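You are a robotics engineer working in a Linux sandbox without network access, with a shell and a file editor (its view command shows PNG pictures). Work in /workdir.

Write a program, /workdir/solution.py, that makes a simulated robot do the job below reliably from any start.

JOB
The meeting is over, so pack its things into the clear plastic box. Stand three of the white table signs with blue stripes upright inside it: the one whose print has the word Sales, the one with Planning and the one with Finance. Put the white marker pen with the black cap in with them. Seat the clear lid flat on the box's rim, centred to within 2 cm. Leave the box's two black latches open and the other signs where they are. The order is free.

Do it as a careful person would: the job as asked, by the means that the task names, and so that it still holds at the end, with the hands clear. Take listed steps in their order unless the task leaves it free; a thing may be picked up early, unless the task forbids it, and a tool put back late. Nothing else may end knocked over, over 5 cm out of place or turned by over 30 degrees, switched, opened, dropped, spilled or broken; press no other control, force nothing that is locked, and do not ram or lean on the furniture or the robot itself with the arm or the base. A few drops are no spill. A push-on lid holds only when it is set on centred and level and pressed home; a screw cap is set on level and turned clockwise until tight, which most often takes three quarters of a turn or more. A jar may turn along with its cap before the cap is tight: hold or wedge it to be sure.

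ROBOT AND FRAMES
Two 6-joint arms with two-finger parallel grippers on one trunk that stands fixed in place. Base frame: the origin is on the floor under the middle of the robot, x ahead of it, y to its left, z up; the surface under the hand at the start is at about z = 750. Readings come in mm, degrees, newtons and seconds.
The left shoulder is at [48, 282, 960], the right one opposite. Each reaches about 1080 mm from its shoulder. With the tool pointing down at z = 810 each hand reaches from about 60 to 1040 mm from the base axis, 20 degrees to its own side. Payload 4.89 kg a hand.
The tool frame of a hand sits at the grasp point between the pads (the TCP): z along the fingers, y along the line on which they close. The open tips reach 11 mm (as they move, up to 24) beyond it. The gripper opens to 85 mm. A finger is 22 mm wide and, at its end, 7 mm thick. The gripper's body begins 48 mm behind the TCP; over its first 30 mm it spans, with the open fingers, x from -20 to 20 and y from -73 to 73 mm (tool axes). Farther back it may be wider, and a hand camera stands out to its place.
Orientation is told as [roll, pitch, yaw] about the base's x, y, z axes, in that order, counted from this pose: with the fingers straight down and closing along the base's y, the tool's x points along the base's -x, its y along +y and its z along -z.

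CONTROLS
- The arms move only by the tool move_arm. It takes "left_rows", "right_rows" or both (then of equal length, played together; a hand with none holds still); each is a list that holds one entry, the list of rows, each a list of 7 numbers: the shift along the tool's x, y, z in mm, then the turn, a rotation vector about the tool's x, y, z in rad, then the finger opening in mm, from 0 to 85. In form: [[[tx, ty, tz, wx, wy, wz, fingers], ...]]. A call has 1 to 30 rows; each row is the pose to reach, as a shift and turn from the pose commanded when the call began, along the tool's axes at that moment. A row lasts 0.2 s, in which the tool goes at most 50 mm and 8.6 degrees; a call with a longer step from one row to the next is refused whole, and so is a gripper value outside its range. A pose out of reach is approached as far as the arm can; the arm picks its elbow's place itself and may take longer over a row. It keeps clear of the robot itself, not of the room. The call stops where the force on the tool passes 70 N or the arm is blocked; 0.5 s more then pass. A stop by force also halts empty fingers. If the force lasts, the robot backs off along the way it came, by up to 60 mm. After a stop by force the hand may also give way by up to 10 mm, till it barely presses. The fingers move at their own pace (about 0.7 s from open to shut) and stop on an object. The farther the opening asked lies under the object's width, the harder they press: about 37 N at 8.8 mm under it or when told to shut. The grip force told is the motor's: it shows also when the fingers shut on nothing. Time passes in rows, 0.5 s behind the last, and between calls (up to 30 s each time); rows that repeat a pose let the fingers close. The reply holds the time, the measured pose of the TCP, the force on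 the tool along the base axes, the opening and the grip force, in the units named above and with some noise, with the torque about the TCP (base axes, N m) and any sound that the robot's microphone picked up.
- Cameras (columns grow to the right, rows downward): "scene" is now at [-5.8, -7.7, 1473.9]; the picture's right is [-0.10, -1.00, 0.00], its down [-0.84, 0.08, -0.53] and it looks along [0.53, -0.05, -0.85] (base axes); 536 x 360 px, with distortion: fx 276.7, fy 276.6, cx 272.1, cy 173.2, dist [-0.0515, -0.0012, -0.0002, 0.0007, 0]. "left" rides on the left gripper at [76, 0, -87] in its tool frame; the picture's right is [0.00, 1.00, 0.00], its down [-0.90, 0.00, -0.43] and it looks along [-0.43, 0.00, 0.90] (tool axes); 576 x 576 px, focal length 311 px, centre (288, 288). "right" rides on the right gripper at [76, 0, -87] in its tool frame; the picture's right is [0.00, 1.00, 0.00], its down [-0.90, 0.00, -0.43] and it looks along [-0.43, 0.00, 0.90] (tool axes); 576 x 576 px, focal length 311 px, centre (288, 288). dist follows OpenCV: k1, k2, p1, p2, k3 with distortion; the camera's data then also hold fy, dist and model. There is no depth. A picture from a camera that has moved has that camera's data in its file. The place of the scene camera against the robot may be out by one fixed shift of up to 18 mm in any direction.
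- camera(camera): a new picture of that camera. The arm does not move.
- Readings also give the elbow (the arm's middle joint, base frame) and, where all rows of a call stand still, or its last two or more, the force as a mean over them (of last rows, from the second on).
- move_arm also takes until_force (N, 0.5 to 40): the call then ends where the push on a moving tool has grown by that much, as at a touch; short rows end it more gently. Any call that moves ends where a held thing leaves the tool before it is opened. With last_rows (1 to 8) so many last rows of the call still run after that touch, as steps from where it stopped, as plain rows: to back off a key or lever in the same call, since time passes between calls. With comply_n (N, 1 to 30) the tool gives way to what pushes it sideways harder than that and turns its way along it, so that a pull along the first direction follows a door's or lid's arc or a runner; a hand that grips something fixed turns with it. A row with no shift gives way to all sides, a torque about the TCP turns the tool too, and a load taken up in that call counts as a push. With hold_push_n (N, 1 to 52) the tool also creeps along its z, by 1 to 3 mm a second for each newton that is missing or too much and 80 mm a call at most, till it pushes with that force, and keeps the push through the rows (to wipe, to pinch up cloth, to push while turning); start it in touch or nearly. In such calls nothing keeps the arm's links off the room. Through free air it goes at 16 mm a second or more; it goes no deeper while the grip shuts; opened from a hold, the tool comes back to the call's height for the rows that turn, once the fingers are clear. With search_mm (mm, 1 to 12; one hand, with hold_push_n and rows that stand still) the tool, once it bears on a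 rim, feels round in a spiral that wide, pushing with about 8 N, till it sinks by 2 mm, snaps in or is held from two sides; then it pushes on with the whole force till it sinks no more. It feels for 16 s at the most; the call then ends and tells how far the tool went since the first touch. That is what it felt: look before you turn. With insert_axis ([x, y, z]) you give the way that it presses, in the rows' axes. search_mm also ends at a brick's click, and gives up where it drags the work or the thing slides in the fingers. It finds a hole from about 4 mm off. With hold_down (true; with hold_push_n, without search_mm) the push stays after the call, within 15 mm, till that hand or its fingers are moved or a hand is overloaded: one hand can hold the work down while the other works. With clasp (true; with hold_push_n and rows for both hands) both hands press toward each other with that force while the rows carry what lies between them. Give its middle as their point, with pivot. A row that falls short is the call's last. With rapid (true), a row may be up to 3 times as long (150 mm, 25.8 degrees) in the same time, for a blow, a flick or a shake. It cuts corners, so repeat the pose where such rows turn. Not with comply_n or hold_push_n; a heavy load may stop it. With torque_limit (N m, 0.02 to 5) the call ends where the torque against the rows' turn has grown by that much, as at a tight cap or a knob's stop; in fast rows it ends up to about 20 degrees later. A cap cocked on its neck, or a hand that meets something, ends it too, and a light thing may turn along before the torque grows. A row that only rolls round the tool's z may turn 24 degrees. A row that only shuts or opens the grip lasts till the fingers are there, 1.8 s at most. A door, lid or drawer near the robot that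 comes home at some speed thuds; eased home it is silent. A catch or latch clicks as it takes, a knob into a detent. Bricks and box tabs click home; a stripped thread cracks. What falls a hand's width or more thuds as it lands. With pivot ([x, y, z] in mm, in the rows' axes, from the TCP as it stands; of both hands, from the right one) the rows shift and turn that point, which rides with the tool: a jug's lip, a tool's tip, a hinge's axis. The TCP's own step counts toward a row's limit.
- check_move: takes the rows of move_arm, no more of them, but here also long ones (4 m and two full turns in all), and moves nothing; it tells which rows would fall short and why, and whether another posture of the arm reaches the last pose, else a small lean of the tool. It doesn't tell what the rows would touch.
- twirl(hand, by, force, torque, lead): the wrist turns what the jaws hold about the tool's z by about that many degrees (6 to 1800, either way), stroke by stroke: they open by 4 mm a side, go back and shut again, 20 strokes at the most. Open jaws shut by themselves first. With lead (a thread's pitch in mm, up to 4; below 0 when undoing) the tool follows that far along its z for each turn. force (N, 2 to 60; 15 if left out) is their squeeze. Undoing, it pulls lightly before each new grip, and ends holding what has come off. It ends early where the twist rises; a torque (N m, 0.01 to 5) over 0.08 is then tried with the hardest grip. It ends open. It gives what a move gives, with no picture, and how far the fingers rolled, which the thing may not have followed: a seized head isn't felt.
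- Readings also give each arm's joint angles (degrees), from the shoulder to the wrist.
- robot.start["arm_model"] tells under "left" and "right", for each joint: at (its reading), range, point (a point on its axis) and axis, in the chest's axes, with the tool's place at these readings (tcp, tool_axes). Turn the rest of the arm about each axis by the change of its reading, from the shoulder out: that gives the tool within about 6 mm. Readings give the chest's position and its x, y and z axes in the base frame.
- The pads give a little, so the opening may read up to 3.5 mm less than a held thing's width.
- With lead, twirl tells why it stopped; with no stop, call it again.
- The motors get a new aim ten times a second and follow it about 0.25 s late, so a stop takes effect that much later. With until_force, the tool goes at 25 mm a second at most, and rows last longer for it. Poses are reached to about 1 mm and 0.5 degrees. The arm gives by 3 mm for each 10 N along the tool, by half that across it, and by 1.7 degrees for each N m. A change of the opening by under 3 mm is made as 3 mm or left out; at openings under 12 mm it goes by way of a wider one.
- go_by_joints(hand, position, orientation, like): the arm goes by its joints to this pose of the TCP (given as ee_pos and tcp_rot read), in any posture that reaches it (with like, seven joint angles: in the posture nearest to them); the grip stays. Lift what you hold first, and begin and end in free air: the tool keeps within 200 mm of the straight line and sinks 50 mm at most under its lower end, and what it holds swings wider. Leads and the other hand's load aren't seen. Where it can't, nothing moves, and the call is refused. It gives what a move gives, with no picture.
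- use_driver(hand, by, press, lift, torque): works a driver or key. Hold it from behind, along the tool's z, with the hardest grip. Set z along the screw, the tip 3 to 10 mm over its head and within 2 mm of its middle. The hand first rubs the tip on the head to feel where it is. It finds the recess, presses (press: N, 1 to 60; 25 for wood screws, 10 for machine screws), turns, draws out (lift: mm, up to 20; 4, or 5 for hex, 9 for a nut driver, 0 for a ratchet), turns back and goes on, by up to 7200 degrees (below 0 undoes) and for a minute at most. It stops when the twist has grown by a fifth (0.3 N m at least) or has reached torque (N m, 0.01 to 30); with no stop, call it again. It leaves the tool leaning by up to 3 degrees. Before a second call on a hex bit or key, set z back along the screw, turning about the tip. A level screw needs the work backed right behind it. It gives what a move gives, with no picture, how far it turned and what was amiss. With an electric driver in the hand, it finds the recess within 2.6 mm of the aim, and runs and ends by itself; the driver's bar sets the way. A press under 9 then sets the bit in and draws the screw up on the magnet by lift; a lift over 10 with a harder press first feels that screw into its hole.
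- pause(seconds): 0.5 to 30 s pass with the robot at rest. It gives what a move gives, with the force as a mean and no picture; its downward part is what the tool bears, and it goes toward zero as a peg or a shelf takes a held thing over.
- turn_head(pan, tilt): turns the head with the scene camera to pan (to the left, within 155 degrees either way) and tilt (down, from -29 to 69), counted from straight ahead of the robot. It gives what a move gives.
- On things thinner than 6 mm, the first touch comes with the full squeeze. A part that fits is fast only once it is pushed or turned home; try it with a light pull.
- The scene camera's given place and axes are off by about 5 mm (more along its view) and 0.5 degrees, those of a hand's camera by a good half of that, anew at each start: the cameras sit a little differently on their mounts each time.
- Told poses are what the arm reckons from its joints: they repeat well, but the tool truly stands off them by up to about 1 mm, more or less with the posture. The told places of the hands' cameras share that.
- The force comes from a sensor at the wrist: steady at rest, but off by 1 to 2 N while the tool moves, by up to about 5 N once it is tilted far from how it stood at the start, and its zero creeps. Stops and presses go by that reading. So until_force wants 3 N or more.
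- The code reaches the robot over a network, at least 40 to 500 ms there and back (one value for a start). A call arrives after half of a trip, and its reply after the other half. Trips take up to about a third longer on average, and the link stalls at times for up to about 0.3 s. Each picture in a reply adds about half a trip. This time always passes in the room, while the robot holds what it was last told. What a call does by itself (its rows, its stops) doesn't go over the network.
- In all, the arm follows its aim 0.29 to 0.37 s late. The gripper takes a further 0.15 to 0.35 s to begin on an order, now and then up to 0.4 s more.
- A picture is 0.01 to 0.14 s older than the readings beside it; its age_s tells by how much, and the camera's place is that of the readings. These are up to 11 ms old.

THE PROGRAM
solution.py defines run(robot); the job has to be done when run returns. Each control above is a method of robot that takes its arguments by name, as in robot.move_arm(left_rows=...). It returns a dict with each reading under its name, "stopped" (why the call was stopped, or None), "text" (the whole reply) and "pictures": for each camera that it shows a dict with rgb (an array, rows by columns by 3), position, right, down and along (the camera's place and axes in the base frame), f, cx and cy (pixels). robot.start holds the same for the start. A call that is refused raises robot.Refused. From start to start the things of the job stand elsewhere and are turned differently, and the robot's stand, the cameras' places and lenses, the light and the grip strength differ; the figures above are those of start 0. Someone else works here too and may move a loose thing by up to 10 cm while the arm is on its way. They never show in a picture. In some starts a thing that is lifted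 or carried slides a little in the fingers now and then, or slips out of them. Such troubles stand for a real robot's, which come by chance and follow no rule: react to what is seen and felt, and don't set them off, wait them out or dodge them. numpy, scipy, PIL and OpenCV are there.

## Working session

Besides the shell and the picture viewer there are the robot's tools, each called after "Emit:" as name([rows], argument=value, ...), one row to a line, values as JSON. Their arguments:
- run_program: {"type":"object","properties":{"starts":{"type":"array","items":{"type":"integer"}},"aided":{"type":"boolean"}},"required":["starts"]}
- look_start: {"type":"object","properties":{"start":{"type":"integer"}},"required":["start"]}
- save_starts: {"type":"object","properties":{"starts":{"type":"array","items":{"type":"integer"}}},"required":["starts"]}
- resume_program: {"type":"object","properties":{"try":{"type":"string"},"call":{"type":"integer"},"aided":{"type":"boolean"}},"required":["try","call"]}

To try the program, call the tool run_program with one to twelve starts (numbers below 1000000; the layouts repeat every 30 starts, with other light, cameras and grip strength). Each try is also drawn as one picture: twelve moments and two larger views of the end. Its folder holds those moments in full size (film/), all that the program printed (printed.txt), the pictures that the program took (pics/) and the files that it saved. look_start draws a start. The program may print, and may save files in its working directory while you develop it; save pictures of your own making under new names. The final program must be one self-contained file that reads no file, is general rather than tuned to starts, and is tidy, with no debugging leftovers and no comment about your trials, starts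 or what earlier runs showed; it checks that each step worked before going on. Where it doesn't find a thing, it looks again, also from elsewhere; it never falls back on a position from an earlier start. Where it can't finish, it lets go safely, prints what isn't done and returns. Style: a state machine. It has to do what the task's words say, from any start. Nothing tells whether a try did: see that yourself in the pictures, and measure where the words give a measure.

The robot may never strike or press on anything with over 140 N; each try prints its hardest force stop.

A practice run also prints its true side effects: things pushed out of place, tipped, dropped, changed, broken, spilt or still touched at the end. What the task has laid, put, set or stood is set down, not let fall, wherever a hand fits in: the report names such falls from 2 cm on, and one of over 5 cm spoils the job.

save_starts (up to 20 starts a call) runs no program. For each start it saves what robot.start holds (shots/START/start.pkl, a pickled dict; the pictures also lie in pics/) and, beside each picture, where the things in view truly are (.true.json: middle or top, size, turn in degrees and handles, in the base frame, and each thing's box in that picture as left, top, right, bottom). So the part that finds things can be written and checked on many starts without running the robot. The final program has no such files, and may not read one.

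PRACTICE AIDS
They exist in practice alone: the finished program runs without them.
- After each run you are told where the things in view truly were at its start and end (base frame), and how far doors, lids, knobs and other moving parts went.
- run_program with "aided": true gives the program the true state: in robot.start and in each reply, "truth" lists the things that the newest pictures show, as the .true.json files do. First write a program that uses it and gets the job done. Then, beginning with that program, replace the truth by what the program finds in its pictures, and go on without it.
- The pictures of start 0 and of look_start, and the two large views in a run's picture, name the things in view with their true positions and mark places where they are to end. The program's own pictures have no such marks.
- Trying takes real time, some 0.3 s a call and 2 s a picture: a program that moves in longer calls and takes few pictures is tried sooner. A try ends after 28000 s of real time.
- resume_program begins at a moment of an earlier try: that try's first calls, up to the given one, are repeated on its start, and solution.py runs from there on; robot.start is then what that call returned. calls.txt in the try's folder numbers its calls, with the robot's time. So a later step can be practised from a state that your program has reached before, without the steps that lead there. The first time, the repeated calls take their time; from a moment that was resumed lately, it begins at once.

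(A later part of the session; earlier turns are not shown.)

```bash
cd /workdir && cat src/p4_view.py
```

```text
# ---------------------------------------------------------------- pictures


def blurred(image, sigma):
    return cv2.GaussianBlur(image, (0, 0), sigma) if sigma > 0.3 else image


def ramp(value, low, high):
    return np.clip((value - low) / (high - low), 0, 1)


def contrast(image, sigma, scale):
    return np.tanh((image - blurred(image, sigma)) / scale)


def marks(xs, ys, zs, weight):
    """A grid of points that share a weight."""
    return lattice(xs, ys, zs, weight / (len(xs) * len(ys) * len(zs)))


def rings(half, profile):
    """Weighted points on rings, each given by its inset from an outline, its corner radius, height and weight."""
    out = []
    for inset, corner, z, weight in profile:
        points = round_rectangle(half[0] - inset, half[1] - inset, corner, 12)[0]
        out.append(np.c_[points, np.tile([z, weight / len(points)], (len(points), 1))])
    return np.concatenate(out)


def pad_edges():
    """Light and dark points beside the edges of both open pads, in the tool frame."""
    pad, edges = np.linspace(-20, 8, 12), []
    for side in (-1, 1):
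        for xs, y, zs, weight in (([-10], 42.8, pad, 0.1), (np.linspace(-7, 7, 8), 42.8, [11.9], 0.1),
                                  ([11], 44.4, pad, -0.1), ([11], 49.0, pad[:6], 0.05)):
            edges += [marks(xs, [side * (y - 0.7)], zs, weight), marks(xs, [side * (y + 0.7)], zs, -weight)]
    return np.concatenate(edges)


def sign_pattern():
    stripes, paper, parts = [14, 93, 100], [24, 36, 70, 84], []
    for side in (-1, 1):
        half, end, beyond = side * np.linspace(5, 95, 13), [side * 94], [side * 103]
        parts += [("violet", np.r_[marks(half, [0], stripes, 0.5), marks(half, [0], [30, 78, 114], -0.5),
                                   marks(end, [0], stripes, 0.15), marks(beyond, [0], stripes, -0.15)]),
                  ("light", np.r_[marks(half, [0], paper, 0.5), marks(half, [0], stripes, -0.5),
                                  marks(end, [0], paper, 0.15), marks(beyond, [0], paper, -0.15)])]
    return parts


def pen_pattern():
    body, cap, axis, parts = np.linspace(-63, 17, 13), np.linspace(26, 62, 7), [PEN_RADIUS], []
    for side in (-1, 1):
        parts += [np.r_[marks(body, [0, side * 6], axis, 0.9), marks(body, [side * 13], axis, -0.9)],
                  np.r_[marks(cap, [side * 2, side * 6], axis, -0.9), marks(cap, [side * 14], axis, 0.9)]]
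    across = [-5, 0, 5]
    parts += [np.r_[marks([-63], across, axis, 0.7), marks([-71], across, axis, -0.7)],
              np.r_[marks([17], across, axis, 0.5), marks([25], across, axis, -0.5)]]
    return [("white", part) for part in parts]


def outline_pattern():
    """The four sides of the lid, hazy within and clear without."""
    points, normals = round_rectangle(*LID_HALF, 35, 36)
    inner, outer = (np.c_[points + beyond * normals, np.tile([8, weight], (len(points), 1))]
                    for beyond, weight in ((-7, 2 / len(points)), (9, -2 / len(points))))
    return [np.r_[pair] for pair in zip(np.array_split(inner, 4), np.array_split(outer, 4))]


def screen_pattern():
    along = np.linspace(-360, 360, 40)
    edges = [marks(along, [0], [SCREEN_LOW + 4, SCREEN_TOP - 4], 1),
             marks(along, [0], [SCREEN_LOW - 4, SCREEN_TOP + 4], -1)]
    for z in np.linspace(SCREEN_LOW + 10, SCREEN_TOP - 20, 12):
        end = 404 - (z - SCREEN_LOW) / 6
        edges += [marks([4 - end, end - 4], [0], [z], 0.05), marks([-4 - end, end + 4], [0], [z], -0.05)]
    return [("pink", np.concatenate(edges))]


# A pattern is a list of parts. Each part names a cue and the points (x, y, z, weight) at which
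# that cue is expected to be high (weight above zero) or low.
PATTERNS = {
    "box": [("line", rings(RIM_HALF, [
        (38, 15, 2, 0.2), (30, 22, 2, -0.08), (46, 12, 2, -0.08), (59, 15, 2, 0.14), (17.5, 26, 112, 0.16),
        (2, 36, 130, 0.12), (4, 35, 142, 0.14), (-2, 39, 142, -0.08)]))],
    "lid": [("line", rings(LID_HALF, [
        (-4, 40, 12, -0.16), (1.5, 35, 11, 0.2), (18.5, 28, 14, -0.08), (24, 26, 14, 0.14),
        (29, 24, 3.5, 0.18), (35, 20, 4, -0.08), (51, 14, 4.5, 0.16)]))],
    "outline": [("haze", part) for part in outline_pattern()],
    "sign": sign_pattern(), "pen": pen_pattern(), "screen": screen_pattern(), "hand": [("grey", pad_edges())]}


class View:
    """A picture with its camera, and maps of the cues by which things are found in it."""

    def __init__(self, picture, arm, with_hand=False):
        self.arm = arm
        self.told = camera_frame(picture)
        self.focal = picture["f"]
        self.centre = np.array([picture["cx"], picture["cy"]]) - 0.5
        red, green, blue = cv2.split(np.log(blurred(np.float32(picture["rgb"]), 0.6) + 10))
        self.grey = (red + green + blue) / 3
        magenta = red - 2 * green + blue
        self.cues = {
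            "grey": 3 * self.grey,
            "line": contrast(blurred(blue - 0.5 * red, 0.6), 3, 0.025),
            "haze": contrast(blurred(blue - 0.5 * red, 1.5), 14, 0.05),
            "violet": contrast(blurred(magenta, 0.8), 8, 0.2),
            "light": contrast(self.grey, 8, 0.3),
            "white": contrast(cv2.morphologyEx(self.grey + blue - red, cv2.MORPH_OPEN, np.ones((5, 5))), 14, 0.5),
            "pink": ramp(blurred(magenta, 1.5), 0.0, 0.07) * ramp(red - blue, 0.05, 0.2)}
        self.free = np.ones_like(self.grey)
        self.maps = {}
        if not with_hand:
            hand = np.r_[hand_balls(arm.width, arm.mount[:3, 3])[:-2], finger_balls(arm.width)]
            self.hide(apply(inverse(arm.mount @ arm.lens_error), hand[:, :3]), hand[:, 3] + 3)

    @property
    def frame(self):
        return self.told @ self.arm.lens_error

    @property
    def eye(self):
        return self.frame[:3, 3]

    def pixels(self, local):
        """Columns and rows of points that are given in the camera's frame."""
        scale = self.focal / np.maximum(local[..., 2], 1e-3)
        return (np.float32(np.clip(local[..., 0] * scale + self.centre[0], -3000, 3000)),
                np.float32(np.clip(local[..., 1] * scale + self.centre[1], -3000, 3000)))

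    def hide(self, centres, radii):
        """Blank the part of the picture that these balls cover."""
        rows, columns = np.mgrid[1:self.free.shape[0]:3, 1:self.free.shape[1]:3]
        rays = np.dstack([columns - self.centre[0], rows - self.centre[1], np.full(rows.shape, self.focal)])
        rays /= np.linalg.norm(rays, axis=2, keepdims=True)
        tangents = np.sqrt(np.maximum((centres ** 2).sum(1) - radii ** 2, 0))
        clear = (rays.reshape(-1, 3) @ centres.T < tangents).all(1).reshape(rows.shape)
        self.free *= cv2.resize(np.float32(clear), self.free.shape[::-1])

    def without(self, signs):
        """A copy of the view in which the printed faces of these signs are blanked."""
        view = copy.copy(self)
        view.free, view.maps = self.free.copy(), {}
        for sign in signs:
            face = lattice(np.linspace(-SIGN_HALF, SIGN_HALF, 9), [0], np.linspace(8, SIGN_TOP + 2, 5), 0)
            local = apply(inverse(self.frame) @ sign.frame, face[:, :3])
            local = local[local[:, 2] > 30]
            if len(local):
                cv2.fillConvexPoly(view.free, cv2.convexHull(np.int32(np.c_[self.pixels(local)].round())), 0)
        view.free = cv2.erode(view.free, np.ones((3, 3)))
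        return view

    def map(self, cue, sigma):
        """The cue smoothed by so many pixels, zero where the picture is blanked."""
        key = cue, min(round(2 * sigma) / 2, 8)
        if key not in self.maps:
            self.maps[key] = blurred(self.cues[cue] * self.free, key[1])
        return self.maps[key]

    def read(self, image, local):
        return cv2.remap(image, *self.pixels(local), cv2.INTER_LINEAR, borderValue=0)

    def scale(self, point):
        """Pixels to the millimetre at this point."""
        return self.focal / max(np.linalg.norm(point - self.eye), 100)

    def match(self, kind, local_frames, sigma):
        """How well each part of the kind's pattern fits at each of these frames, given in the camera's frame."""
        turns, places = local_frames[:, :3, :3].transpose(0, 2, 1), local_frames[:, None, :3, 3]
        return np.array([self.read(self.map(cue, sigma), points[:, :3] @ turns + places) @ points[:, 3]
                         for cue, points in PATTERNS[kind]])

    def evidence(self, thing):
        return self.match(thing.kind, (inverse(self.frame) @ thing.frame)[None], 0)[:, 0]

    def shares(self, thing):
        """How much of each part of the thing's pattern lies in the picture."""
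        frame = inverse(self.frame) @ thing.frame
        return np.array([np.average(self.read(self.free, apply(frame, points[:, :3])[None])[0],
                                    weights=np.abs(points[:, 3])) for _, points in PATTERNS[thing.kind]])

    def legibility(self, sign):
        return legibility(self.eye, sign) * self.focal


def legibility(eye, sign):
    """The angle in radians under which a millimetre up the sign's face is seen."""
    eye = apply(inverse(sign.frame), eye) - [0, 0, SIGN_TOP / 2]
    return abs(eye[1]) / (eye @ eye)


# ---------------------------------------------------------------- finding things

FLAT, FREE = (0, 1, 5), (0, 1, 2, 3, 4, 5)
LENS_TURN = 0.12
YAW_STEP = {"box": 2, "lid": 2, "sign": 4, "pen": 8, "screen": 1}
PROOF = {"box": 0.42, "lid": 0.38, "sign": 0.33, "pen": 0.3, "screen": 0.8}


def nudges(steps, degrees):
    """Frames for small steps: three shifts in mm, three turns in units of so many degrees."""
    frames = np.tile(np.eye(4), (len(steps), 1, 1))
    frames[:, :3, :3] = Rotation.from_rotvec(steps[:, 3:] * degrees, degrees=True).as_matrix()
    frames[:, :3, 3] = steps[:, :3]
    return frames


def sightings(views, things):
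    return [(view, thing) for thing in things for view in views if view.shares(thing).mean() > 0.05]


def fit(pairs, things, blurs, freedom=FLAT, arms=()):
    """Move the things to where their patterns fit best in the views paired with them, from coarse to fine.

    For the arms that are given, the error of the camera's place is fitted along with them.
    """
    probes = np.r_[np.zeros((1, 6)), 0.25 * np.eye(6), -0.25 * np.eye(6)]
    movers = [*things, *arms]
    mask = np.array([np.isin(range(6), freedom)] * len(things) + [np.ones(6)] * len(arms))
    spring = np.array([np.zeros(6)] * len(things) + [[0.001, 0.001, 0.0003, 0.004, 0.004, 0.004]] * len(arms))

    def placed(mover, step):
        if mover in arms:
            return nudges(step + probes, LENS_TURN)
        centre = shift(*mover.middle)
        return centre @ nudges(step + probes, 50 / EXTENTS[mover.kind]) @ inverse(centre) @ mover.frame

    def cost(flat, blur):
        steps = flat.reshape(-1, 6)
        frames = {mover: placed(mover, step) for mover, step in zip(movers, steps)}
        total, slope = np.sum(spring * steps ** 2), 2 * spring * steps
        for view, thing in pairs:
            cameras = inverse(view.told @ frames.get(view.arm, view.arm.lens_error[None]))
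            own = frames.get(thing, thing.frame[None])
            scores = view.match(thing.kind, np.r_[cameras[0] @ own, cameras[1:] @ own[0]],
                                blur * view.scale(thing.middle)).mean(0)
            total -= scores[0]
            changes = scores[1:].reshape(-1, 2, 6)
            for mover, (more, less) in zip([m for m in (thing, view.arm) if m in frames], changes):
                slope[movers.index(mover)] -= 2 * (more - less)
        return 30 * total, 30 * (slope * mask).ravel()

    flat = np.array([np.zeros(6)] * len(things) + [arm.lens_steps for arm in arms]).ravel()
    for blur in blurs:
        flat = optimize.minimize(cost, flat, (blur,), "L-BFGS-B", jac=True,
                                 options={"maxiter": 30, "maxfun": 45, "ftol": 1e-5}).x
    for mover, step in zip(movers, flat.reshape(-1, 6)):
        if mover in arms:
            mover.lens_steps, mover.lens_error = step, placed(mover, step)[0]
        else:
            mover.frame = placed(mover, step)[0]


def calibrate(arm, pictures):
    """Find the error of the camera's place from the open pads, which stand out in the mean of its pictures."""
    view = View(dict(pictures[0], rgb=np.mean([picture["rgb"] for picture in pictures], 0)), arm, with_hand=True)
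    hand = Thing("hand", view.told @ inverse(arm.mount))
    steps = np.array([(x, y, z, 0, 0, 0) for x in np.arange(-7, 7.1) for y in np.arange(-7, 7.1)
                      for z in np.arange(-14, 14.1, 2)])
    arm.lens_steps = steps[np.argmax(view.match("hand", inverse(arm.mount @ nudges(steps, LENS_TURN)), 2)[0])]
    fit([(view, hand)], [], (0.5, 0.2), arms=[arm])
    return view, hand


def agreement(parts):
    """One score for the parts of a pattern, in which the weakest counts most."""
    return 0.3 * np.mean(parts, 0) + 0.7 * np.min(parts, 0)


def sweep(views, kind, rest, region, count, cell=4.0):
    """The best places in the region (x from, x to, y from, y to) for a thing that rests in this attitude."""
    parts = [(cue, apply(rest, points[:, :3]), points[:, 3]) for cue, points in PATTERNS[kind]]
    rim = int(max(np.hypot(*places[:, :2].T).max() for _, places, _ in parts) / cell) + 2
    xs, ys = (np.arange(low - rim * cell, high + rim * cell, cell) for low, high in (region[:2], region[2:]))
    grid = np.stack(np.meshgrid(xs, ys, 0.0, indexing="ij"), -1)[:, :, 0].astype(np.float32)
    shape = [fft.next_fast_len(len(steps), True) for steps in (xs, ys)]

    @functools.cache
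    def layer(cue, z):
        """The spectrum of the cue as the views show it on a level plane."""
        image = 0
        for view in views:
            local = (grid + np.float32([0, 0, z] - view.eye)) @ np.float32(view.frame[:3, :3])
            image = image + view.read(view.map(cue, 0.45 * cell * view.focal / max(view.eye[2] - z, 100)), local)
        return fft.rfft2(image, shape)

    def correlate(cue, places, weights):
        levels, total = np.round(places[:, 2] / 6), 0
        for level in np.unique(levels):
            chosen, kernel = levels == level, np.zeros(shape, np.float32)
            np.add.at(kernel, tuple(-np.round(places[chosen, :2].T / cell).astype(int)), weights[chosen])
            total = total + layer(cue, round(places[chosen, 2].mean())) * fft.rfft2(kernel)
        return fft.irfft2(total, shape)[rim:len(xs) - rim, rim:len(ys) - rim]

    yaws = range(0, 360 if kind == "pen" or lean(rest) > 1 else 180, YAW_STEP[kind])
    best, best_yaw = -np.inf, 0
    for yaw in range(80, 101) if kind == "screen" else yaws:
        score = agreement([correlate(cue, apply(turn("z", yaw), places), weights) for cue, places, weights in parts])
        best, best_yaw = np.maximum(best, score), np.where(score > best, yaw, best_yaw)
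    peaks = np.argwhere(best == ndimage.maximum_filter(best, int(36 / cell)))
    peaks = peaks[np.argsort(-best[tuple(peaks.T)])[:count]]
    return [Thing(kind, standing(xs[i + rim], ys[j + rim], best_yaw[i, j], 0) @ rest) for i, j in peaks]


def strength(views, thing):
    """How well the thing is seen at its frame. What the views cannot show of it counts as nearly proven."""
    shown = sum(view.shares(thing) * (min(1.0, view.legibility(thing) / 0.4) if thing.kind == "sign" else 1)
                for view in views)
    unseen = np.maximum(0, 1 - shown)
    evidence = sum(view.evidence(thing) for view in views) + 0.75 * PROOF[thing.kind] * unseen
    return float(agreement(evidence / (shown + unseen)))


def support(views, thing):
    return float(agreement(sum(view.evidence(thing) for view in views)))


def displacement(a, b):
    """How far the points of one thing lie at most from those of another of its kind."""
    return float(spatial.KDTree(a.points()).query(b.points())[0].max())


def settle(views, thing):
    """Fit the thing as it rests. If it fits clearly better tilted or raised, take that instead."""
    pairs = sightings(views, [thing])
    fit(pairs, [thing], (2.5, 0.8))
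    if thing.kind in ("sign", "lid"):
        free = Thing(thing.kind, thing.frame)
        fit([(view, free) for view, _ in pairs], [free], (4, 1.5, 0.5), FREE)
        change = displacement(Thing(thing.kind, attitude(free.frame)), Thing(thing.kind, attitude(thing.frame)))
        if (change > (5 if thing.kind == "lid" else 11) and free.lowest > DESK - 10
                and support(views, free) > 1.1 * support(views, thing)):
            thing.frame = free.frame


def spot(views, kind, rests, region, known=(), count=2):
    """Things of this kind that the views show in the region, other than the known ones; the surest first."""
    def fresh(thing, others):
        return all(other.distance(thing.middle[None])[0] > 14 for other in others if other.kind == kind)

    found = []
    for rest in rests:
        for thing in [t for t in sweep(views, kind, rest, region, count + 2 * len(known)) if fresh(t, known)][:count]:
            settle(views, thing)
            found.append(thing)
    kept = []
    for thing in sorted(found, key=lambda thing: -support(views, thing)):
        if fresh(thing, [*known, *kept]):
            kept.append(thing)
    return kept


def leaning_lids(box, count=200000):
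    """Frames, spread evenly, of a lid that stands on the desk with its edge and leans on the box."""
    bearing, slope, spin, aside, slack = (
        [0, 18, 0, -260, -25] + stats.qmc.Halton(5, scramble=False).random(count) * [360, 24, 180, 520, 40]).T

    def reach(half, angle):
        return np.abs(np.c_[np.cos(np.radians(angle)), np.sin(np.radians(angle))]) @ np.subtract(half, 35) + 35

    height = reach(LID_HALF, spin) * np.sin(np.radians(slope))
    out = reach(RIM_HALF, bearing) + (BOX_RIM - height) / np.tan(np.radians(slope)) + slack
    frames = np.tile(np.eye(4), (count, 1, 1))
    frames[:, :3, :3] = Rotation.from_euler("ZYZ", np.c_[bearing, slope, spin], degrees=True).as_matrix()
    frames[:, :3, 3] = Rotation.from_euler("z", bearing[:, None], degrees=True).apply(np.c_[out, aside, height])
    return box.frame @ frames


def sift(views, kind, pattern, frames, count=6):
    """Narrow many frames down to a few things: keep those that fit best, scatter more round them, and so on."""
    random, middle = np.random.default_rng(0), frames[:, :3, 3].mean(0)
    for keep, spread in ((400, 8), (150, 6), (80, 4), (40, 3), (25, 2), (count, 0)):
        scores = np.concatenate([
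            agreement(sum(view.match(pattern, inverse(view.frame) @ part, 0.6 * spread * view.scale(middle))
                          for view in views)) for part in np.array_split(frames, 1 + len(frames) // 20000)])
        frames = frames[np.argsort(-scores)[:20 * keep]]
        cells = np.round(np.c_[frames[:, :3, 3], EXTENTS[kind] * frames[:, :3, 0]] / 30)
        frames = frames[np.sort(np.unique(cells, axis=0, return_index=True)[1])[:keep]]
        if spread:
            steps = np.r_[np.zeros((1, 6)), random.normal(0, spread, (12000 // keep, 6))]
            frames = (frames[:, None] @ nudges(steps, 50 / EXTENTS[kind])).reshape(-1, 4, 4)
    things = [Thing(kind, frame) for frame in frames]
    for thing in things:
        fit(sightings(views, [thing]), [thing], (1.5, 0.5), FREE)
    return things


def distinct(views, found, known):
    """Those of the found signs whose support does not come from the pixels of known or surer ones."""
    kept = []
    for sign in found:
        rest = [view.without([*known, *kept]) for view in views]
        if support(rest, sign) > 0.25 and strength(views, sign) > 0.22:
            kept.append(sign)
    return kept


def attitude(frame):
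    """The frame without its level place and its heading."""
    return turn("z", -heading(frame)) @ shift(*-frame[:2, 3]) @ frame


def around(thing, radius):
    x, y = thing.place[:2]
    return x - radius, x + radius, y - radius, y + radius


def fallen_rests(kind):
    """Attitudes in which a thing may come to rest after a fall, the commonest first."""
    desk, rim = shift(z=DESK), shift(z=DESK + BOX_RIM)
    if kind == "sign":
        return [[desk, desk @ tipped(SIGN_LYING)],
                [desk @ tipped(35), desk @ tipped(68), rim, rim @ tipped(90),
                 shift(z=DESK + 60) @ turn("y", 35), shift(z=DESK + 60) @ turn("y", 35) @ tipped(90),
                 shift(z=DESK + 60) @ turn("y", -35) @ tipped(90)]]
    if kind == "lid":
        perched = shift(z=DESK + LID_SEAT + 7)
        return [[desk, shift(z=DESK + LID_SEAT), shift(z=DESK + BOX_RIM + 4),
                 perched @ turn("x", 3), perched @ turn("y", 2.5)]]
    return [[desk]]
```

```bash
cd /workdir && cat src/p5_read.py src/p3_plan.py
```

```text
# ---------------------------------------------------------------- reading the signs

WORD_PROOF = 0.84
# The three words in the signs' typeface, one character to the millimetre.
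WORDS = {
    "Sales": """
        ......................................
        ......................................
        ...................+..................
        ...++++++..........#+.................
        ..+##++++.........+##.................
        ..###..++...++++..+##..++++...+++++...
        ..+##......+#++#+..##.+##+#+..##+++...
        ...++++++...+++##..##.##++##++##+++...
        ....++++#+.+++###..##.###+##+.##+++...
        .......+##+##+###..##.##+++#..+++##+..
        ..+++..+#####++##.+##.##+.+#..+..+#+..
        ..+++++##++##++##.+#+.+#++++..++.+#+..
        ...++++++..++++++..+...++++...++.++...
        ......................................
        ......................................""",
    "Planning": """
        ...........................................................
        ...........................................................
        ............+..........................+...................
        ...#+++++..+#.........................++...................
        ..+##..+#+.##.........................++...................
        ..+#+...##.##...++++..++++++..++++++..++..++++++..+++++#...
        ..+#+..+#+.##..++.+#..+#+.+#+.##+.+#..+#..##+.##..##..##+..
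        ..+##.+##..+#..+++##+.+#+.+#+.##..+#+.+#..##..##..##..+#+..
        ..+##+++...##..+++##+.+#...#+.##..+#+.+#..##..+#++#+..+#+..
        ..+#+......##++##+##+.+#...#+.##..+#+.+#..##..+#+.##..##+..
        ..+#+......##++#+++#+.##...#+.##..+#+.+#..##..+#..+#+.##+..
        ..++.......++..++++++.++...++.++...+..++..++...+..+#+.##...
        ..................................................+#+.##...
        ...................................................+++++...
        ...........................................................""",
    "Finance": """
        ........................................................
        ........................................................
        ........................................................
        ...++++++..++...........................................
        ...##++++..++...........................................
        ..+##......+#...+++++....+++....+++++....++++....+++....
        ...##......+#..+##++#+..+++++..+##++#+..+#++++..##++#...
        ...##+.....##..###.+##.....##..##+.+##..##..++.+#+.+#+..
        ...##++++..##..##+..##.....##+.##+..##.+#+.....###++#+..
        ...##+..+..##..##...##..#++##+.##...##.+#+.....###.+++..
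        ...##......##..##+..##+##+.##+.##...##.+##.....##+..+...
        ...##......##..+#...##+##+.##+.##...##..+#.+++.+#+.++...
        ...++......++..++...++.+++.+++.++...++...++++...+++++...
        ........................................................
        ........................................................"""}


def word_scores(view, sign):
    """For each word, how well all of its letters are met somewhere on the sign's line of print."""
    face = sign.frame @ turn("z", 180 if apply(inverse(sign.frame), view.eye)[1] > 0 else 0)
    band = np.stack(np.meshgrid(np.arange(-97, 97, 0.5), 0.0, np.arange(64, 41, -0.5), indexing="ij"), -1)[:, 0]
    ink = -view.read(view.grey, apply(inverse(view.frame) @ face, band)).T
    scores = {}
    for word, art in WORDS.items():
        letters = np.float32([[".+#".index(mark) for mark in row] for row in art.split()])
        letters = blurred(cv2.resize(letters, None, fx=2, fy=2), 1.0)
        places = ink.shape[1] - letters.shape[1] + 1
        cuts = np.linspace(0, letters.shape[1], letters.shape[1] // 26 + 1).astype(int)
        pieces = [cv2.matchTemplate(ink[:, a:b + places - 1], letters[:, a:b], cv2.TM_CCOEFF_NORMED)
                  for a, b in zip(cuts[:-1], cuts[1:])]
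        scores[word] = float(agreement([ndimage.maximum_filter(piece, 3) for piece in pieces]).max())
    return scores


def read(view, sign):
    """The word that the sign shows, if it is one of the three."""
    scores = word_scores(view, sign)
    word = max(scores, key=scores.get)
    return word if scores[word] >= WORD_PROOF else None


# ---------------------------------------------------------------- planning

MARGIN, SNUG_MARGIN = 7.0, 2.0
CARRY_HEIGHT = DESK + BOX_RIM + 45
HELD_WIDTH = {"sign": 4.0, "pen": 2 * PEN_RADIUS, "lid": RIDGE_WIDTH}
SNUG_OPENING = {"sign": 24.0, "pen": 26.0, "lid": 38.0}
LOOK_HEIGHT = DESK + 175
SIGHT = np.array([0.0, -0.26, 0.9656])
OPACITY = {"sign": 25, "pen": 0, "lid": 4, "box": 6, "screen": 40, "shelf": 40, "stand": 40}
LID_ROLL = 16.0
RIGHTING_TILT, RIGHTING_OPENING = 26.0, 12.0


@dataclass
class Grip:
    """A way to take a thing. Both frames are the tool's in the thing's: as the fingers shut, and when lifted."""
    cost: float
    opening: float
    reach: np.ndarray
    hold: np.ndarray
    by_foot: bool = False


def sign_grips():
    """Pinches of the top edge and, for a sign that has fallen over, of the foot."""
    for along, flip, pitch in itertools.product(
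            (0, -30, 30, -60, 60, -80, 80), (0, 180), (0, -15, 15, -30, 30, -42, 42)):
        hand, cost = turn("z", flip) @ turn("y", pitch) @ DOWN, abs(along) / 12 + abs(pitch) / 8
        for roll in (0, -10, 10, -18, 18, -26, 26, -33, 33, -38, 38):
            edge, pads = shift(along, 0, SIGN_TOP - 15), hand @ shift(z=-10 if roll else 0)
            yield Grip(cost + abs(roll) / 2.2, 34.0, edge @ turn("x", roll) @ pads, edge @ pads)
        for side, roll in itertools.product((-1, 1), (0, 10, 20, 30)) if abs(pitch) <= 15 else ():
            overlap = 14 - 11 * np.sin(np.radians(abs(pitch)))
            edge = shift(along, side * (SIGN_FOOT - overlap / 2), 2) @ turn("x", -90 * side)
            pads = hand @ shift(z=overlap / 2 - tip_reach(4))
            yield Grip(cost + roll / 2.2, 30.0, edge @ turn("x", -side * roll) @ pads, edge @ pads, by_foot=True)


def pen_grips():
    """Grips across the pen, with the fingertips just clear of what it lies on."""
    for along, flip, pitch, roll in itertools.product(
            (0, -18, 18, -36, 36, -50, 50), (0, 180), (0, -15, 15, -30, 30, -45, 45), (0, -8, 8, -14, 14, -19, 19)):
        hand = turn("x", roll) @ turn("z", flip) @ turn("y", pitch) @ DOWN
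        corners = [(x, y, 0) for x in (-11, 11) for y in (-23, 23)]
        beyond = (PEN_RADIUS - 1.0 + apply(hand, corners)[:, 2].min()) / -hand[2, 2]
        tool = shift(along, 0, PEN_RADIUS) @ hand @ shift(z=beyond - tip_reach(2 * PEN_RADIUS))
        yield Grip(abs(along) / 9 + abs(pitch) / 7 + abs(roll) / 2.5, 34.0, tool, tool)


def lid_grips():
    """Pinches of the ridge round the lid. The outer finger reaches its lower edge, so that the lid does not droop."""
    for side, flip, along in itertools.product((0, 90, 180, 270), (0, 180), (0, -30, 30, -60, 60)):
        edge = LID_HALF[0 if side % 180 else 1] - RIDGE_WIDTH / 2
        tool = shift(along, edge, 11) @ turn("x", -LID_ROLL) @ DOWN
        outer_tip = apply(tool, [0, RIDGE_WIDTH / 2 + 2, tip_reach(RIDGE_WIDTH)])[2]
        tool = turn("z", side) @ tool @ shift(z=outer_tip / -tool[2, 2]) @ turn("z", flip)
        yield Grip(abs(along) / 3 + (25 if side % 180 else 0), 42.0, tool, tool)


GRIPS = {"sign": list(sign_grips()), "pen": list(pen_grips()), "lid": list(lid_grips())}


@dataclass
class Plan:
    """How one arm takes a thing and where it sets it down."""
    arm: Arm
    thing: Thing
    grip: Grip
    opening: float
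    grasp: np.ndarray
    hover: np.ndarray = None
    exit: list = None
    goal: np.ndarray = None
    setting: np.ndarray = None


def riding(frames, points):
    return points @ frames[:, :3, :3].transpose(0, 2, 1) + frames[:, None, :3, 3]


def least_gap(points, radii, things):
    """For each row of balls, their least distance from the things."""
    distance = np.full(points.shape[0] * points.shape[1], 500.0)
    for thing in things:
        distance = np.minimum(distance, thing.distance(points.reshape(-1, 3)))
    return (distance.reshape(points.shape[:2]) - radii).min(1)


def tightness(room):
    return 0.7 * np.maximum(0.0, 16 - room)


class Planner:
    """Chooses grips, places and ways that keep an arm and its load clear while the other arm is parked."""

    def __init__(self, arms, things, screen):
        self.arms, self.things, self.screen = arms, things, screen
        self.partner_body = {arm: spatial.KDTree(other.parked_body()) for arm, other in zip(arms, arms[::-1])}

    def obstacles(self, target=None):
        return [thing for thing in self.things if thing is not target and not thing.lost]

    def inside_desk(self, points):
        """How far each point lies within the desk's edges."""
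        level = apply(inverse(self.screen.frame), points)[..., :2]
        return np.minimum(level - DESK_LOW, DESK_HIGH - level).min(-1)

    def clearance(self, arm, poses, opening, target=None, hold=None):
        """Free room at each pose, far below zero out of reach.

        The fingers may touch the target; with a hold, the target rides along with the hand
        and has to stay over the desk.
        """
        frames = frames_of(np.atleast_2d(poses))
        lower, upper, reached, _ = arm.links(frames)
        room = np.full(len(frames), -1000.0)
        if not reached.any():
            return room
        frames, lower, upper = frames[reached], lower[reached], upper[reached]
        others = self.obstacles(target)
        hand, fingers = hand_balls(opening, arm.mount[:3, 3]), finger_balls(opening)
        palms, tips = riding(frames, hand[:, :3]), riding(frames, fingers[:, :3])
        above_tips = fingers[:, 2] < fingers[:, 2].max() - 1
        gaps = [least_gap(palms, hand[:, 3], self.obstacles() if hold is None else others),
                least_gap(tips[:, above_tips], fingers[above_tips, 3], others),
                least_gap(lower, LINK_RADIUS, others),
                (palms[..., 2] - hand[:, 3]).min(1) - DESK,
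                (tips[..., 2] - fingers[:, 3]).min(1) - DESK + 20,
                lower[..., 2].min(1) - LINK_RADIUS - DESK]
        body = [palms[:, hand[:, 3] > 15], lower]
        if hold is not None:
            load = BALLS[target.kind]
            points = riding(frames @ inverse(hold), load[:, :3])
            gaps.append(least_gap(points, load[:, 3], others))
            gaps.append(np.linalg.norm(points[:, ::3, None] - upper[:, None], axis=3).min((1, 2)) - LINK_RADIUS - 30)
            gaps.append(self.inside_desk(points.mean(1)) + 10)
            body.append(points[:, ::3])
        gaps.append(self.partner_body[arm].query(np.concatenate(body, 1))[0].min(1) - 2 * LINK_RADIUS - 25)
        room[reached] = np.minimum.reduce(gaps)
        return room

    def path_room(self, arm, waypoints, opening, target=None, hold=None):
        return self.clearance(arm, sample_path(waypoints, 12, 4), opening, target, hold).min()

    def routes(self, arm, start, goal, opening, target=None, hold=None):
        """The free ways from the start to the goal as lists of waypoints, the shortest first."""
        ends = self.clearance(arm, [start, goal], opening, target, hold)
        if ends[1] < -2:
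            return
        wanted = min(20.0, ends[1] - 2, max(ends[0], -20) - 2)
        ways = [[goal]]
        for height in max(start[2], goal[2]) + np.array([0, 50, 110, 190]):
            up, over = at_height(start, height), at_height(goal, height)
            ways.append([up, over, goal])
            for back in (70, 170):
                ways.append([moved(up, x=-back), moved(over, x=-back), moved(goal, x=-back), goal])
                ways.append([moved(start, x=-back), moved(up, x=-back), over, goal])
            for x in (480, 600):
                ways.append([up, np.r_[x, arm.side * 220, height, (start[3:] + goal[3:]) / 2], over, goal])
        for way in ways:
            if hold is not None:
                way = about([start, *way], inverse(hold)[:3, 3])
            if self.path_room(arm, [start, *way], opening, target, hold) >= wanted:
                yield way

    def looks(self, thing, distance, slant):
        """Arms and free poses whose camera sees the thing's face at about this slant, the best first."""
        points = apply(thing.frame, [(along * EXTENTS[thing.kind], 0, up * HEIGHTS[thing.kind])
                                     for along in (-0.5, 0, 0.5) for up in (0.15, 0.6)])
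        sights = []
        for bearing, elevation in itertools.product(np.arange(0, 360, 22.5) + heading(thing.frame), range(42, 83, 8)):
            toward = (turn("z", bearing) @ turn("y", -elevation))[:3, 0]
            eye = thing.middle + distance * toward
            rays = (eye + (points - eye) * np.linspace(0.1, 0.9, 30)[:, None, None]).reshape(-1, 3)
            hidden = sum(OPACITY[other.kind] * np.mean((other.distance(rays) < 5).reshape(30, -1).any(0))
                         for other in self.obstacles(thing))
            stale = sum(15 * max(0, 1 - np.linalg.norm(eye - old) / (0.9 * distance)) for old in thing.eyes)
            cost = (abs(np.degrees(np.arccos(abs(toward @ thing.face))) - slant) / 4 + max(0, 50 - elevation) / 6
                    + 3 * abs(toward @ thing.frame[:3, 0]) + hidden + stale)
            sights.append((cost, bearing, eye, toward))
        sights.sort(key=lambda sight: sight[0])
        options = []
        for arm in self.arms:
            costs, poses = [], []
            for (cost, bearing, eye, toward), spin in itertools.product(sights[:48], range(0, 360, 45)):
                frame = turn("z", bearing + spin) @ DOWN
                line = frame[:3, :3] @ arm.mount[:3, :3] @ SIGHT
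                axis = np.cross(toward, line)
                angle = np.arctan2(np.linalg.norm(axis), -toward @ line)
                frame[:3, :3] = Rotation.from_rotvec(axis / np.sinc(angle / np.pi)).as_matrix() @ frame[:3, :3]
                frame[:3, 3] = eye - frame[:3, :3] @ arm.mount[:3, 3]
                costs.append(cost + np.degrees(angle) / 12)
                poses.append(pose_of(frame))
            for cost, pose, room in zip(costs, poses, self.clearance(arm, poses, OPEN)):
                if room >= 25 and pose[2] >= LOOK_HEIGHT:
                    pose = arm.unwound(pose)
                    travel = np.linalg.norm(pose[:3] - arm.aim[:3]) / 250 + abs(pose[5] - arm.aim[5]) / 60
                    options.append((cost + travel, arm, pose))
        return [option[1:] for option in sorted(options, key=lambda option: option[0])]

    def free_places(self, thing):
        """Costs and frames of roomy places on the desk at which the thing could be put down."""
        frames = np.array([self.screen.frame @ standing(x, y, yaw, 0) for x in range(-660, 500, 60)
                           for y in range(150, 560, 50) for yaw in range(0, 180, 30)])
        points = riding(frames, BALLS[thing.kind][::2, :3])
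        room = np.minimum(least_gap(points + [0, 0, 5], 0, self.obstacles(thing)), self.inside_desk(points).min(1))
        costs = np.linalg.norm(frames[:, :2, 3] - thing.place[:2], axis=1) / 100 + np.maximum(0, 90 - room) / 8
        return [(costs[k], frames[k]) for k in np.argsort(costs) if room[k] >= 30][:250]

    def settings(self, arm, thing, grip, start, goals):
        """Cost, goal and hand's pose for each free way to set the held thing down, the best first."""
        attitudes = [np.eye(4)]
        if grip.by_foot:
            attitudes = [tipped(np.sign(grip.hold[1, 3]) * RIGHTING_TILT)]
        elif thing.kind == "pen":
            attitudes = [shift(z=PEN_RADIUS) @ turn("x", roll) @ shift(z=-PEN_RADIUS) for roll in range(-27, 28, 9)]
        options = []
        for (cost, goal), flip, attitude in itertools.product(goals, (0, 180), attitudes):
            tool = goal @ turn("z", flip) @ attitude @ grip.hold
            slant = abs(np.degrees(np.arcsin(tool[2, 1]))) if thing.kind == "pen" else 0
            if slant < 20:
                options.append((cost + slant / 5, goal, pose_of(tool)))
        if not options:
            return []
        poses = arm.unwound([pose for _, _, pose in options], start)
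        rises = np.array([CARRY_HEIGHT - goal[2, 3] for _, goal, _ in options])
        low = moved(poses, z=30 if thing.kind == "lid" else 12 * grip.by_foot)
        opening = RIGHTING_OPENING if grip.by_foot else grip.opening - 4
        room = self.clearance(arm, low, opening, thing, grip.hold)
        for part in (0.5, 1.0):
            free = room >= MARGIN - 2
            if free.any():
                raised = poses[free] + np.outer(part * rises[free], [0, 0, 1, 0, 0, 0])
                room[free] = np.minimum(room[free], self.clearance(arm, raised, opening, thing, grip.hold))
        found = [(cost + tightness(free) + abs(pose[5] - start[5]) / 60, goal, pose)
                 for (cost, goal, _), pose, free in zip(options, poses, room) if free >= MARGIN - 2]
        return sorted(found, key=lambda option: option[0])

    def carries(self, arm, thing, hold, start, goal, setting):
        """The free ways that bring the held thing over its goal."""
        top = moved(setting, z=CARRY_HEIGHT - goal[2, 3])
        return self.routes(arm, start, top, HELD_WIDTH[thing.kind], thing, hold)

    def transfer(self, thing, goals, by_foot, snug):
        """The cheapest plan that takes the thing to one of the goals, or None. A snug one needs less room."""
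        grips = [grip for grip in GRIPS[thing.kind] if grip.by_foot == by_foot]
        opening, margin = (SNUG_OPENING[thing.kind], SNUG_MARGIN) if snug else (grips[0].opening, MARGIN)
        frames = thing.frame @ np.array([grip.reach for grip in grips])
        poses = np.array([pose_of(frame) for frame in frames])
        costs = np.array([grip.cost for grip in grips])
        for miss in thing.misses:
            costs += 10 * np.maximum(0, 1 - np.linalg.norm(np.c_[poses[:, :3] - miss[:3],
                                                                 wrap(poses[:, 3:] - miss[3:])], axis=1) / 30)
        ranked = []
        for arm in self.arms:
            room = self.clearance(arm, poses, opening, thing)
            total = costs + (1 + 5 * snug) * tightness(room) + np.linalg.norm(thing.place[:2] - arm.base[:2]) / 150
            ranked += [(total[k], k, arm) for k in np.flatnonzero((room >= margin) & (frames[:, 2, 2] < -0.3))]
        best, best_cost, cheapest_goal = None, np.inf, min((cost for cost, _ in goals), default=np.inf)
        for cost, k, arm in sorted(ranked, key=lambda entry: entry[0])[:40 if len(goals) > 50 else 400]:
            if cost + cheapest_goal >= best_cost:
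                break
            plan = Plan(arm, thing, grips[k], opening, arm.unwound(poses[k]))
            settings = [s for s in self.settings(arm, thing, plan.grip, plan.grasp, goals) if cost + s[0] < best_cost]
            if settings and self.add_approach(plan, margin) and self.add_exit(plan):
                for extra, goal, setting in settings[:3]:
                    if next(self.carries(arm, thing, plan.grip.hold, plan.exit[-1], goal, setting), None):
                        plan.goal, plan.setting, best, best_cost = goal, setting, plan, cost + extra - 1.5
                        break
        return best

    def add_approach(self, plan, margin):
        """Find a pose over the thing from which the open hand can go straight to it."""
        slanted = backed(plan.grasp, min(110 / -frames_of(plan.grasp)[2, 2], 170))
        for hover in (slanted, moved(plan.grasp, z=110)):
            if self.path_room(plan.arm, [hover, plan.grasp], plan.opening, plan.thing) >= margin - 1:
                plan.hover = hover
                return True
        return False

    def add_exit(self, plan):
        """Find a way to bring the gripped thing up to carrying height, straight up if there is room."""
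        thing, grasp = plan.thing, plan.grasp
        level = pose_of(thing.frame @ plan.grip.hold)
        level[5] = grasp[5] + wrap(level[5] - grasp[5])
        rise = max(CARRY_HEIGHT - thing.lowest, 45)
        ways = [[moved(level, z=25), moved(level, z=rise)]]
        for distance, bearing in itertools.product((35, 70, 110), np.radians((180, 140, 220, 90, 270, 0))):
            x, y = distance * np.cos(bearing), distance * np.sin(bearing)
            ways.append([moved(grasp, x / 6, y / 6, 8), moved(grasp, x / 2, y / 2, 24),
                         moved(level, x, y, 26), moved(level, x, y, rise)])
        held = HELD_WIDTH[thing.kind], thing, plan.grip.hold
        first, best = min(self.clearance(plan.arm, grasp, *held)[0], 10), -np.inf
        for way in ways:
            detour = np.linalg.norm(way[-1][:2] - level[:2]) / 35 + 4 * (way is not ways[0])
            if first + 5 - detour <= best:
                break
            room = self.clearance(plan.arm, sample_path([grasp, *way], 10, 4), *held)
            merit = min(room.min(), first) + min(room[len(room) // 2:].min(), 10) / 2 - detour
            if merit > best and room.min() > min(first, 0) - 5 and room[-1] >= MARGIN:
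                plan.exit, best = way, merit
        return plan.exit is not None
```

```bash
cd /workdir && cat dev/trace.py dev/signdata.py dev/neardrop.py dev/ed.py dev/replay.py dev/summ.py; ls runs | tail -20; ls /tmp/*.pkl
```

```text
# ======== development trace (not part of the final program)
import sys,time,builtins,traceback,pickle
def log(*a):
    with open('log.txt','a') as f: builtins.print(*a,file=f)
def print(*a): log('PRINT',*a); builtins.print(*a)
def fr(F): return '(%.0f %.0f %.0f h%.0f l%.1f)'%(*F[:3,3],heading(F),lean(F))
class Spy:
    def __init__(s,robot):
        s.r=robot; s.start=robot.start; s.Refused=robot.Refused; s.n=0; s.truth=robot.start.get('truth',[]); s.t=0; s.prev={}
    def __getattr__(s,name):
        def f(**kw):
            r=getattr(s.r,name)(**kw); s.n+=1; s.t=r.get('time_s') or s.t
            if 'truth' in r: s.truth=r['truth']
            ex={k:r[k] for k in r if k not in s.start and 'joints allow' not in k and 'mean force' not in k and k!='taken' and k!='stops so far' and 'stopped in' not in k}
            if name=='check_move':
                if 'every row is in reach' not in r['text']: log('      CHECK',r['text'][:200].replace('\n',' '))
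            elif r['stopped'] or ex:
                h='left' if 'left_rows' in kw else 'right'
                log('      #%d'%s.n,name,np.round(r[h+'_ee_pos'],1).tolist(),'w',r[h+'_gripper_width'],'F',r[h+'_ft_force'],(r['stopped'] or '')[:70],ex or '')
            return r
        return f
NAMES={'sign':'table sign','pen':'marker pen','lid':'clear box lid','box':'clear storage box'}
def versus(job,th):
    c=[t for t in job.link.robot.truth if t['name']==NAMES.get(th.kind)]
    if not c: return ''
    m=th.middle if th.kind!='pen' else apply(th.frame,[-9,0,9.5])
    t=min(c,key=lambda t:np.linalg.norm(t['centre']-m))
    yaw=t['yaw']+(90 if th.kind=='pen' else 0)
    return 'err %s yaw%+.1f truetilt %s'%(np.round(m-t['centre'],1).tolist(),wrap(heading(th.frame)-yaw,180),t['tilt'])
def traced(name):
    inner=getattr(Job,name)
    def f(self):
        t0=time.process_time(); sp=self.link.robot; n0=sp.n
        try: out=inner(self)
        except Setback: log('#%d-%d t%.0f'%(n0,sp.n,sp.t),name.upper(),self.subject and self.subject.name,'-> setback'); raise
        th=self.subject; more=''
        if name=='survey': more=' '.join('%s%s'%(t.name or '?',fr(t.frame)) for t in self.things if not t.lost and t.kind not in('stand','shelf'))+' lens '+str([a.lens_steps.round(2).tolist() for a in self.arms])
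        elif name in('inspect','search'): more='%s %s sure=%d lost=%d done=%d %s'%(th.name,fr(th.frame),th.sure,th.lost,self.done(th),versus(self,th))
        elif name=='plan': p=self.transfer; more='%s %s'%(th.name,p and (p.arm.name,p.grasp.round().tolist(),'foot' if p.grip.by_foot else '','box' if self.into_box else 'DESK',fr(p.goal),len(p.exit)))
        elif name=='choose': return out
        log('#%d-%d t%.0f cpu%.1f'%(n0,sp.n,sp.t,time.process_time()-t0),name.upper(),more,'' if out is State.CHOOSE else '->'+out.name)
        return out
    setattr(Job,name,f)
for _s in State:
    if _s is not State.DONE: traced(_s.name.lower())
_sight=Job.sight
SIGHTS=[]
def sight(self,thing,view):
    r=_sight(self,thing,view); o=r or thing
    SIGHTS.append(dict(n=self.link.robot.n,width=view.arm.width,index=self.things.index(thing),things=[(t.kind,t.frame,t.name,t.lost) for t in self.things],truth=self.link.robot.truth,result=r and r.frame,state=sys._getframe(1).f_code.co_name))
    log('    sight #%d'%self.link.robot.n,thing.name,'ok' if r else 'NO','str %.2f share %.2f'%(strength([view],o),view.shares(o).mean()),'moved %.1f'%displacement(o,thing),('leg %.2f %s'%(view.legibility(o),np.round(list(word_scores(view,o).values()),2)) if thing.kind=='sign' else ''),fr(o.frame) if displacement(o,thing)>5 else '')
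    return r
Job.sight=sight
_red=Job.rediscover
REDS=[]
def rediscover(self,thing,views,region):
    if thing.tries: REDS.append(dict(n=self.link.robot.n,views=[(v.arm.name,v.told,v.n) for v in views],region=region,index=self.things.index(thing),things=[(t.kind,t.frame,t.name,t.lost) for t in self.things],truth=self.link.robot.truth))
    _red(self,thing,views,region)
Job.rediscover=rediscover
_picture=Arm.picture
def picture(self):
    p=dict(_picture(self)); p['n']=self.link.robot.n; return p
Arm.picture=picture
_vinit=View.__init__
def vinit(self,picture,arm,with_hand=False):
    _vinit(self,picture,arm,with_hand); self.n=picture.get('n')
View.__init__=vinit
_hook=Job.hook_lid
def hook(self):
    _hook(self); log('    hooked at',(self.arm.pose-self.transfer.setting).round(1).tolist())
Job.hook_lid=hook
_play=Arm.play
def play(self,poses,**o):
    try: return _play(self,poses,**o)
    except Setback as e:
        if 'reach' in str(e): log('   SHORT',poses[-1].round(),self.pose.round(),self.link.last[self.name+'_joint angles'],self.link.last['text'][:300].replace('\n',' '))
        raise
Arm.play=play
HOOK=[]
def run(robot):
    job=Job(Spy(robot))
    for h in HOOK: h(job)
    try: job.run()
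    except Exception: log(traceback.format_exc()); builtins.print('CRASH',traceback.format_exc()[-600:])
    pickle.dump({a.name:(a.mount,a.lens_steps,a.lens_error) for a in job.arms},open('lens.pkl','wb'))
    pickle.dump(SIGHTS,open('sights.pkl','wb')); pickle.dump(REDS,open('reds.pkl','wb'))
from replay import *
def true_sign(rec):
    """the true sign that the record's subject is: the one not accounted for by the other known signs"""
    T=[t for t in rec['truth'] if t['name']=='table sign']; th=rec['things'][rec['index']]
    others=[Thing(k,f).middle for i,(k,f,n,l) in enumerate(rec['things']) if k=='sign' and not l and i!=rec['index']]
    T=[t for t in T if all(np.linalg.norm(o-t['centre'])>25 for o in others)]
    m=Thing('sign',th[1]).middle
    return sorted(T,key=lambda t:np.linalg.norm(m-t['centre']))
def cases(pats):
    out=[]
    for rec in records(pats,'reds'):
        if rec['things'][rec['index']][0]!='sign': continue
        rec['files']=[at_call(rec['run'],n) for _,_,n in rec['views']]; rec['cands']=true_sign(rec); out.append(rec)
    return out
def views_of(rec): return [view(f,rec['arms']) for f in rec['files']]
def err(th,rec):
    if not rec['cands']: return 999,999
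    t=min(rec['cands'],key=lambda t:np.linalg.norm(th.middle-t['centre'])); return np.linalg.norm(th.middle-t['centre']),lean(th.frame)-t['tilt']
if __name__=='__main__':
    C=cases(['034_start*']); pickle.dump(C,open('/tmp/signcases.pkl','wb'))
    ims=[]
    for i,c in enumerate(C):
        print(i,c['run'],c['n'],len(c['views']),c['things'][c['index']][2],[(t['centre'],t['tilt']) for t in c['cands']][:2])


# ======== practice only: signs and pen released on purpose near the box's rim, to exercise the recovery
def install(job):
    sp=job.link.robot; rng=np.random.default_rng(int(abs(sum(sp.start['left_ee_pos'])*10+sp.start['pictures']['left']['rgb'].sum()))%2**31)
    st=dict(load=None,d=None,n=0,did=set()); inner=sp.__getattr__('move_arm')
    def move_arm(**kw):
        arm=job.arm
        if arm.load is not st['load']:
            st['load']=arm.load; st['d']=None
            if arm.load is not None and arm.load.kind!='lid' and arm.load not in st['did'] and job.into_box and rng.random()<0.75:
                st['d']=rng.uniform(-70,70)
        key=arm.name+'_rows'
        if st['d'] is None or 'until_force' in kw: return inner(**kw)
        rows=[list(r) for r in kw[key][0]]
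        F=frames_of(arm.aim); hit=None
        for k,r in enumerate(rows):
            S=np.eye(4); S[:3,:3]=Rotation.from_rotvec(r[3:6]).as_matrix(); S[:3,3]=r[:3]
            L=inverse(job.box.frame)@F@S@inverse(job.transfer.grip.hold)
            if outline_distance(L[0,3],L[1,3],*RIM_HALF,35)<st['d'] and L[2,3]>150: hit=k; break
        if hit is None: return inner(**kw)
        k=max(0,hit-2); d=st['d']; st['d']=None; st['did'].add(arm.load); rows=rows[:k+4]
        for r in rows[k:]: r[6]=arm.load_width+12
        r=inner(**{key:[rows]}); log('   DROP',arm.load.name,'d %.0f'%d,np.round(r[arm.name+'_ee_pos']).tolist())
        r=dict(inner(**{key:[[[0,0,0,0,0,0,0]]*2]})); r['stopped']='the held thing left the tool'
        return r
    sp.move_arm=move_arm
HOOK.append(install)
def sub(f,a,b):
    f='/workdir/src/'+f+'.py'; s=open(f).read(); assert s.count(a)==1,(f,s.count(a),a); open(f,'w').write(s.replace(a,b))
from fake import *
NAMES={'sign':'table sign','pen':'marker pen','lid':'clear box lid','box':'clear storage box'}
def miss(th,truth):
    c=[t for t in truth if t['name']==NAMES.get(th.kind)]
    if not c: return None,None
    m=th.middle if th.kind!='pen' else apply(th.frame,[-9,0,9.5])
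    t=min(c,key=lambda t:np.linalg.norm(t['centre']-m)); yaw=t['yaw']+(90 if th.kind=='pen' else 0)
    e=m-t['centre']+[0,0,{'box':2}.get(th.kind,0)]
    return float(np.linalg.norm(e)+abs(np.radians(wrap(heading(th.frame)-yaw,180)))*EXTENTS[th.kind]*.5),t
def job_of(rec):
    j=Job(FR(0)); j.things[:]=[Thing(k,f,n,lost=l) for k,f,n,l in rec['things']]; j.box,j.lid,j.pen,j.screen=j.things[:4]
    return j,j.things[rec['index']]
def records(pats,name='sights'):
    for pat in pats:
        for d in sorted(glob.glob('/workdir/runs/%s/%s.pkl'%(pat,name))):
            r=d.split('/')[-2]; A=arms_of(r)
            for rec in pickle.load(open(d,'rb')): rec['run']=r; rec['arms']=A; yield rec
import sys,glob,re
for d in sorted(glob.glob('/workdir/runs/%s*'%sys.argv[1]),key=lambda d:int(d.split('start')[1])):
    try: L=open(d+'/log.txt').read().splitlines()
    except FileNotFoundError: print(d,'no log'); continue
    c=lambda w:sum(w in l for l in L)
    print(d.split('/')[-1],L[-1].split(' cpu')[0],'surveys',c(' SURVEY'),'search',c(' SEARCH'),'plans',c(' PLAN'),'NO',c(' NO str'),'CHECK',c('CHECK'),'|',' | '.join(l[6:70] for l in L if l.startswith('PRINT')),'CRASH'*c('Traceback'))
032_start3
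032_start4
032_start5
032_start6
032_start7
032_start8
033_start10
033_start11
033_start12
033_start13
033_start14
033_start15
033_start2
033_start9
034_start0
034_start1
034_start4
034_start5
034_start6
034_start7
/tmp/E.pkl
/tmp/lidcases.pkl
/tmp/signcases.pkl
/tmp/txt.pkl
```

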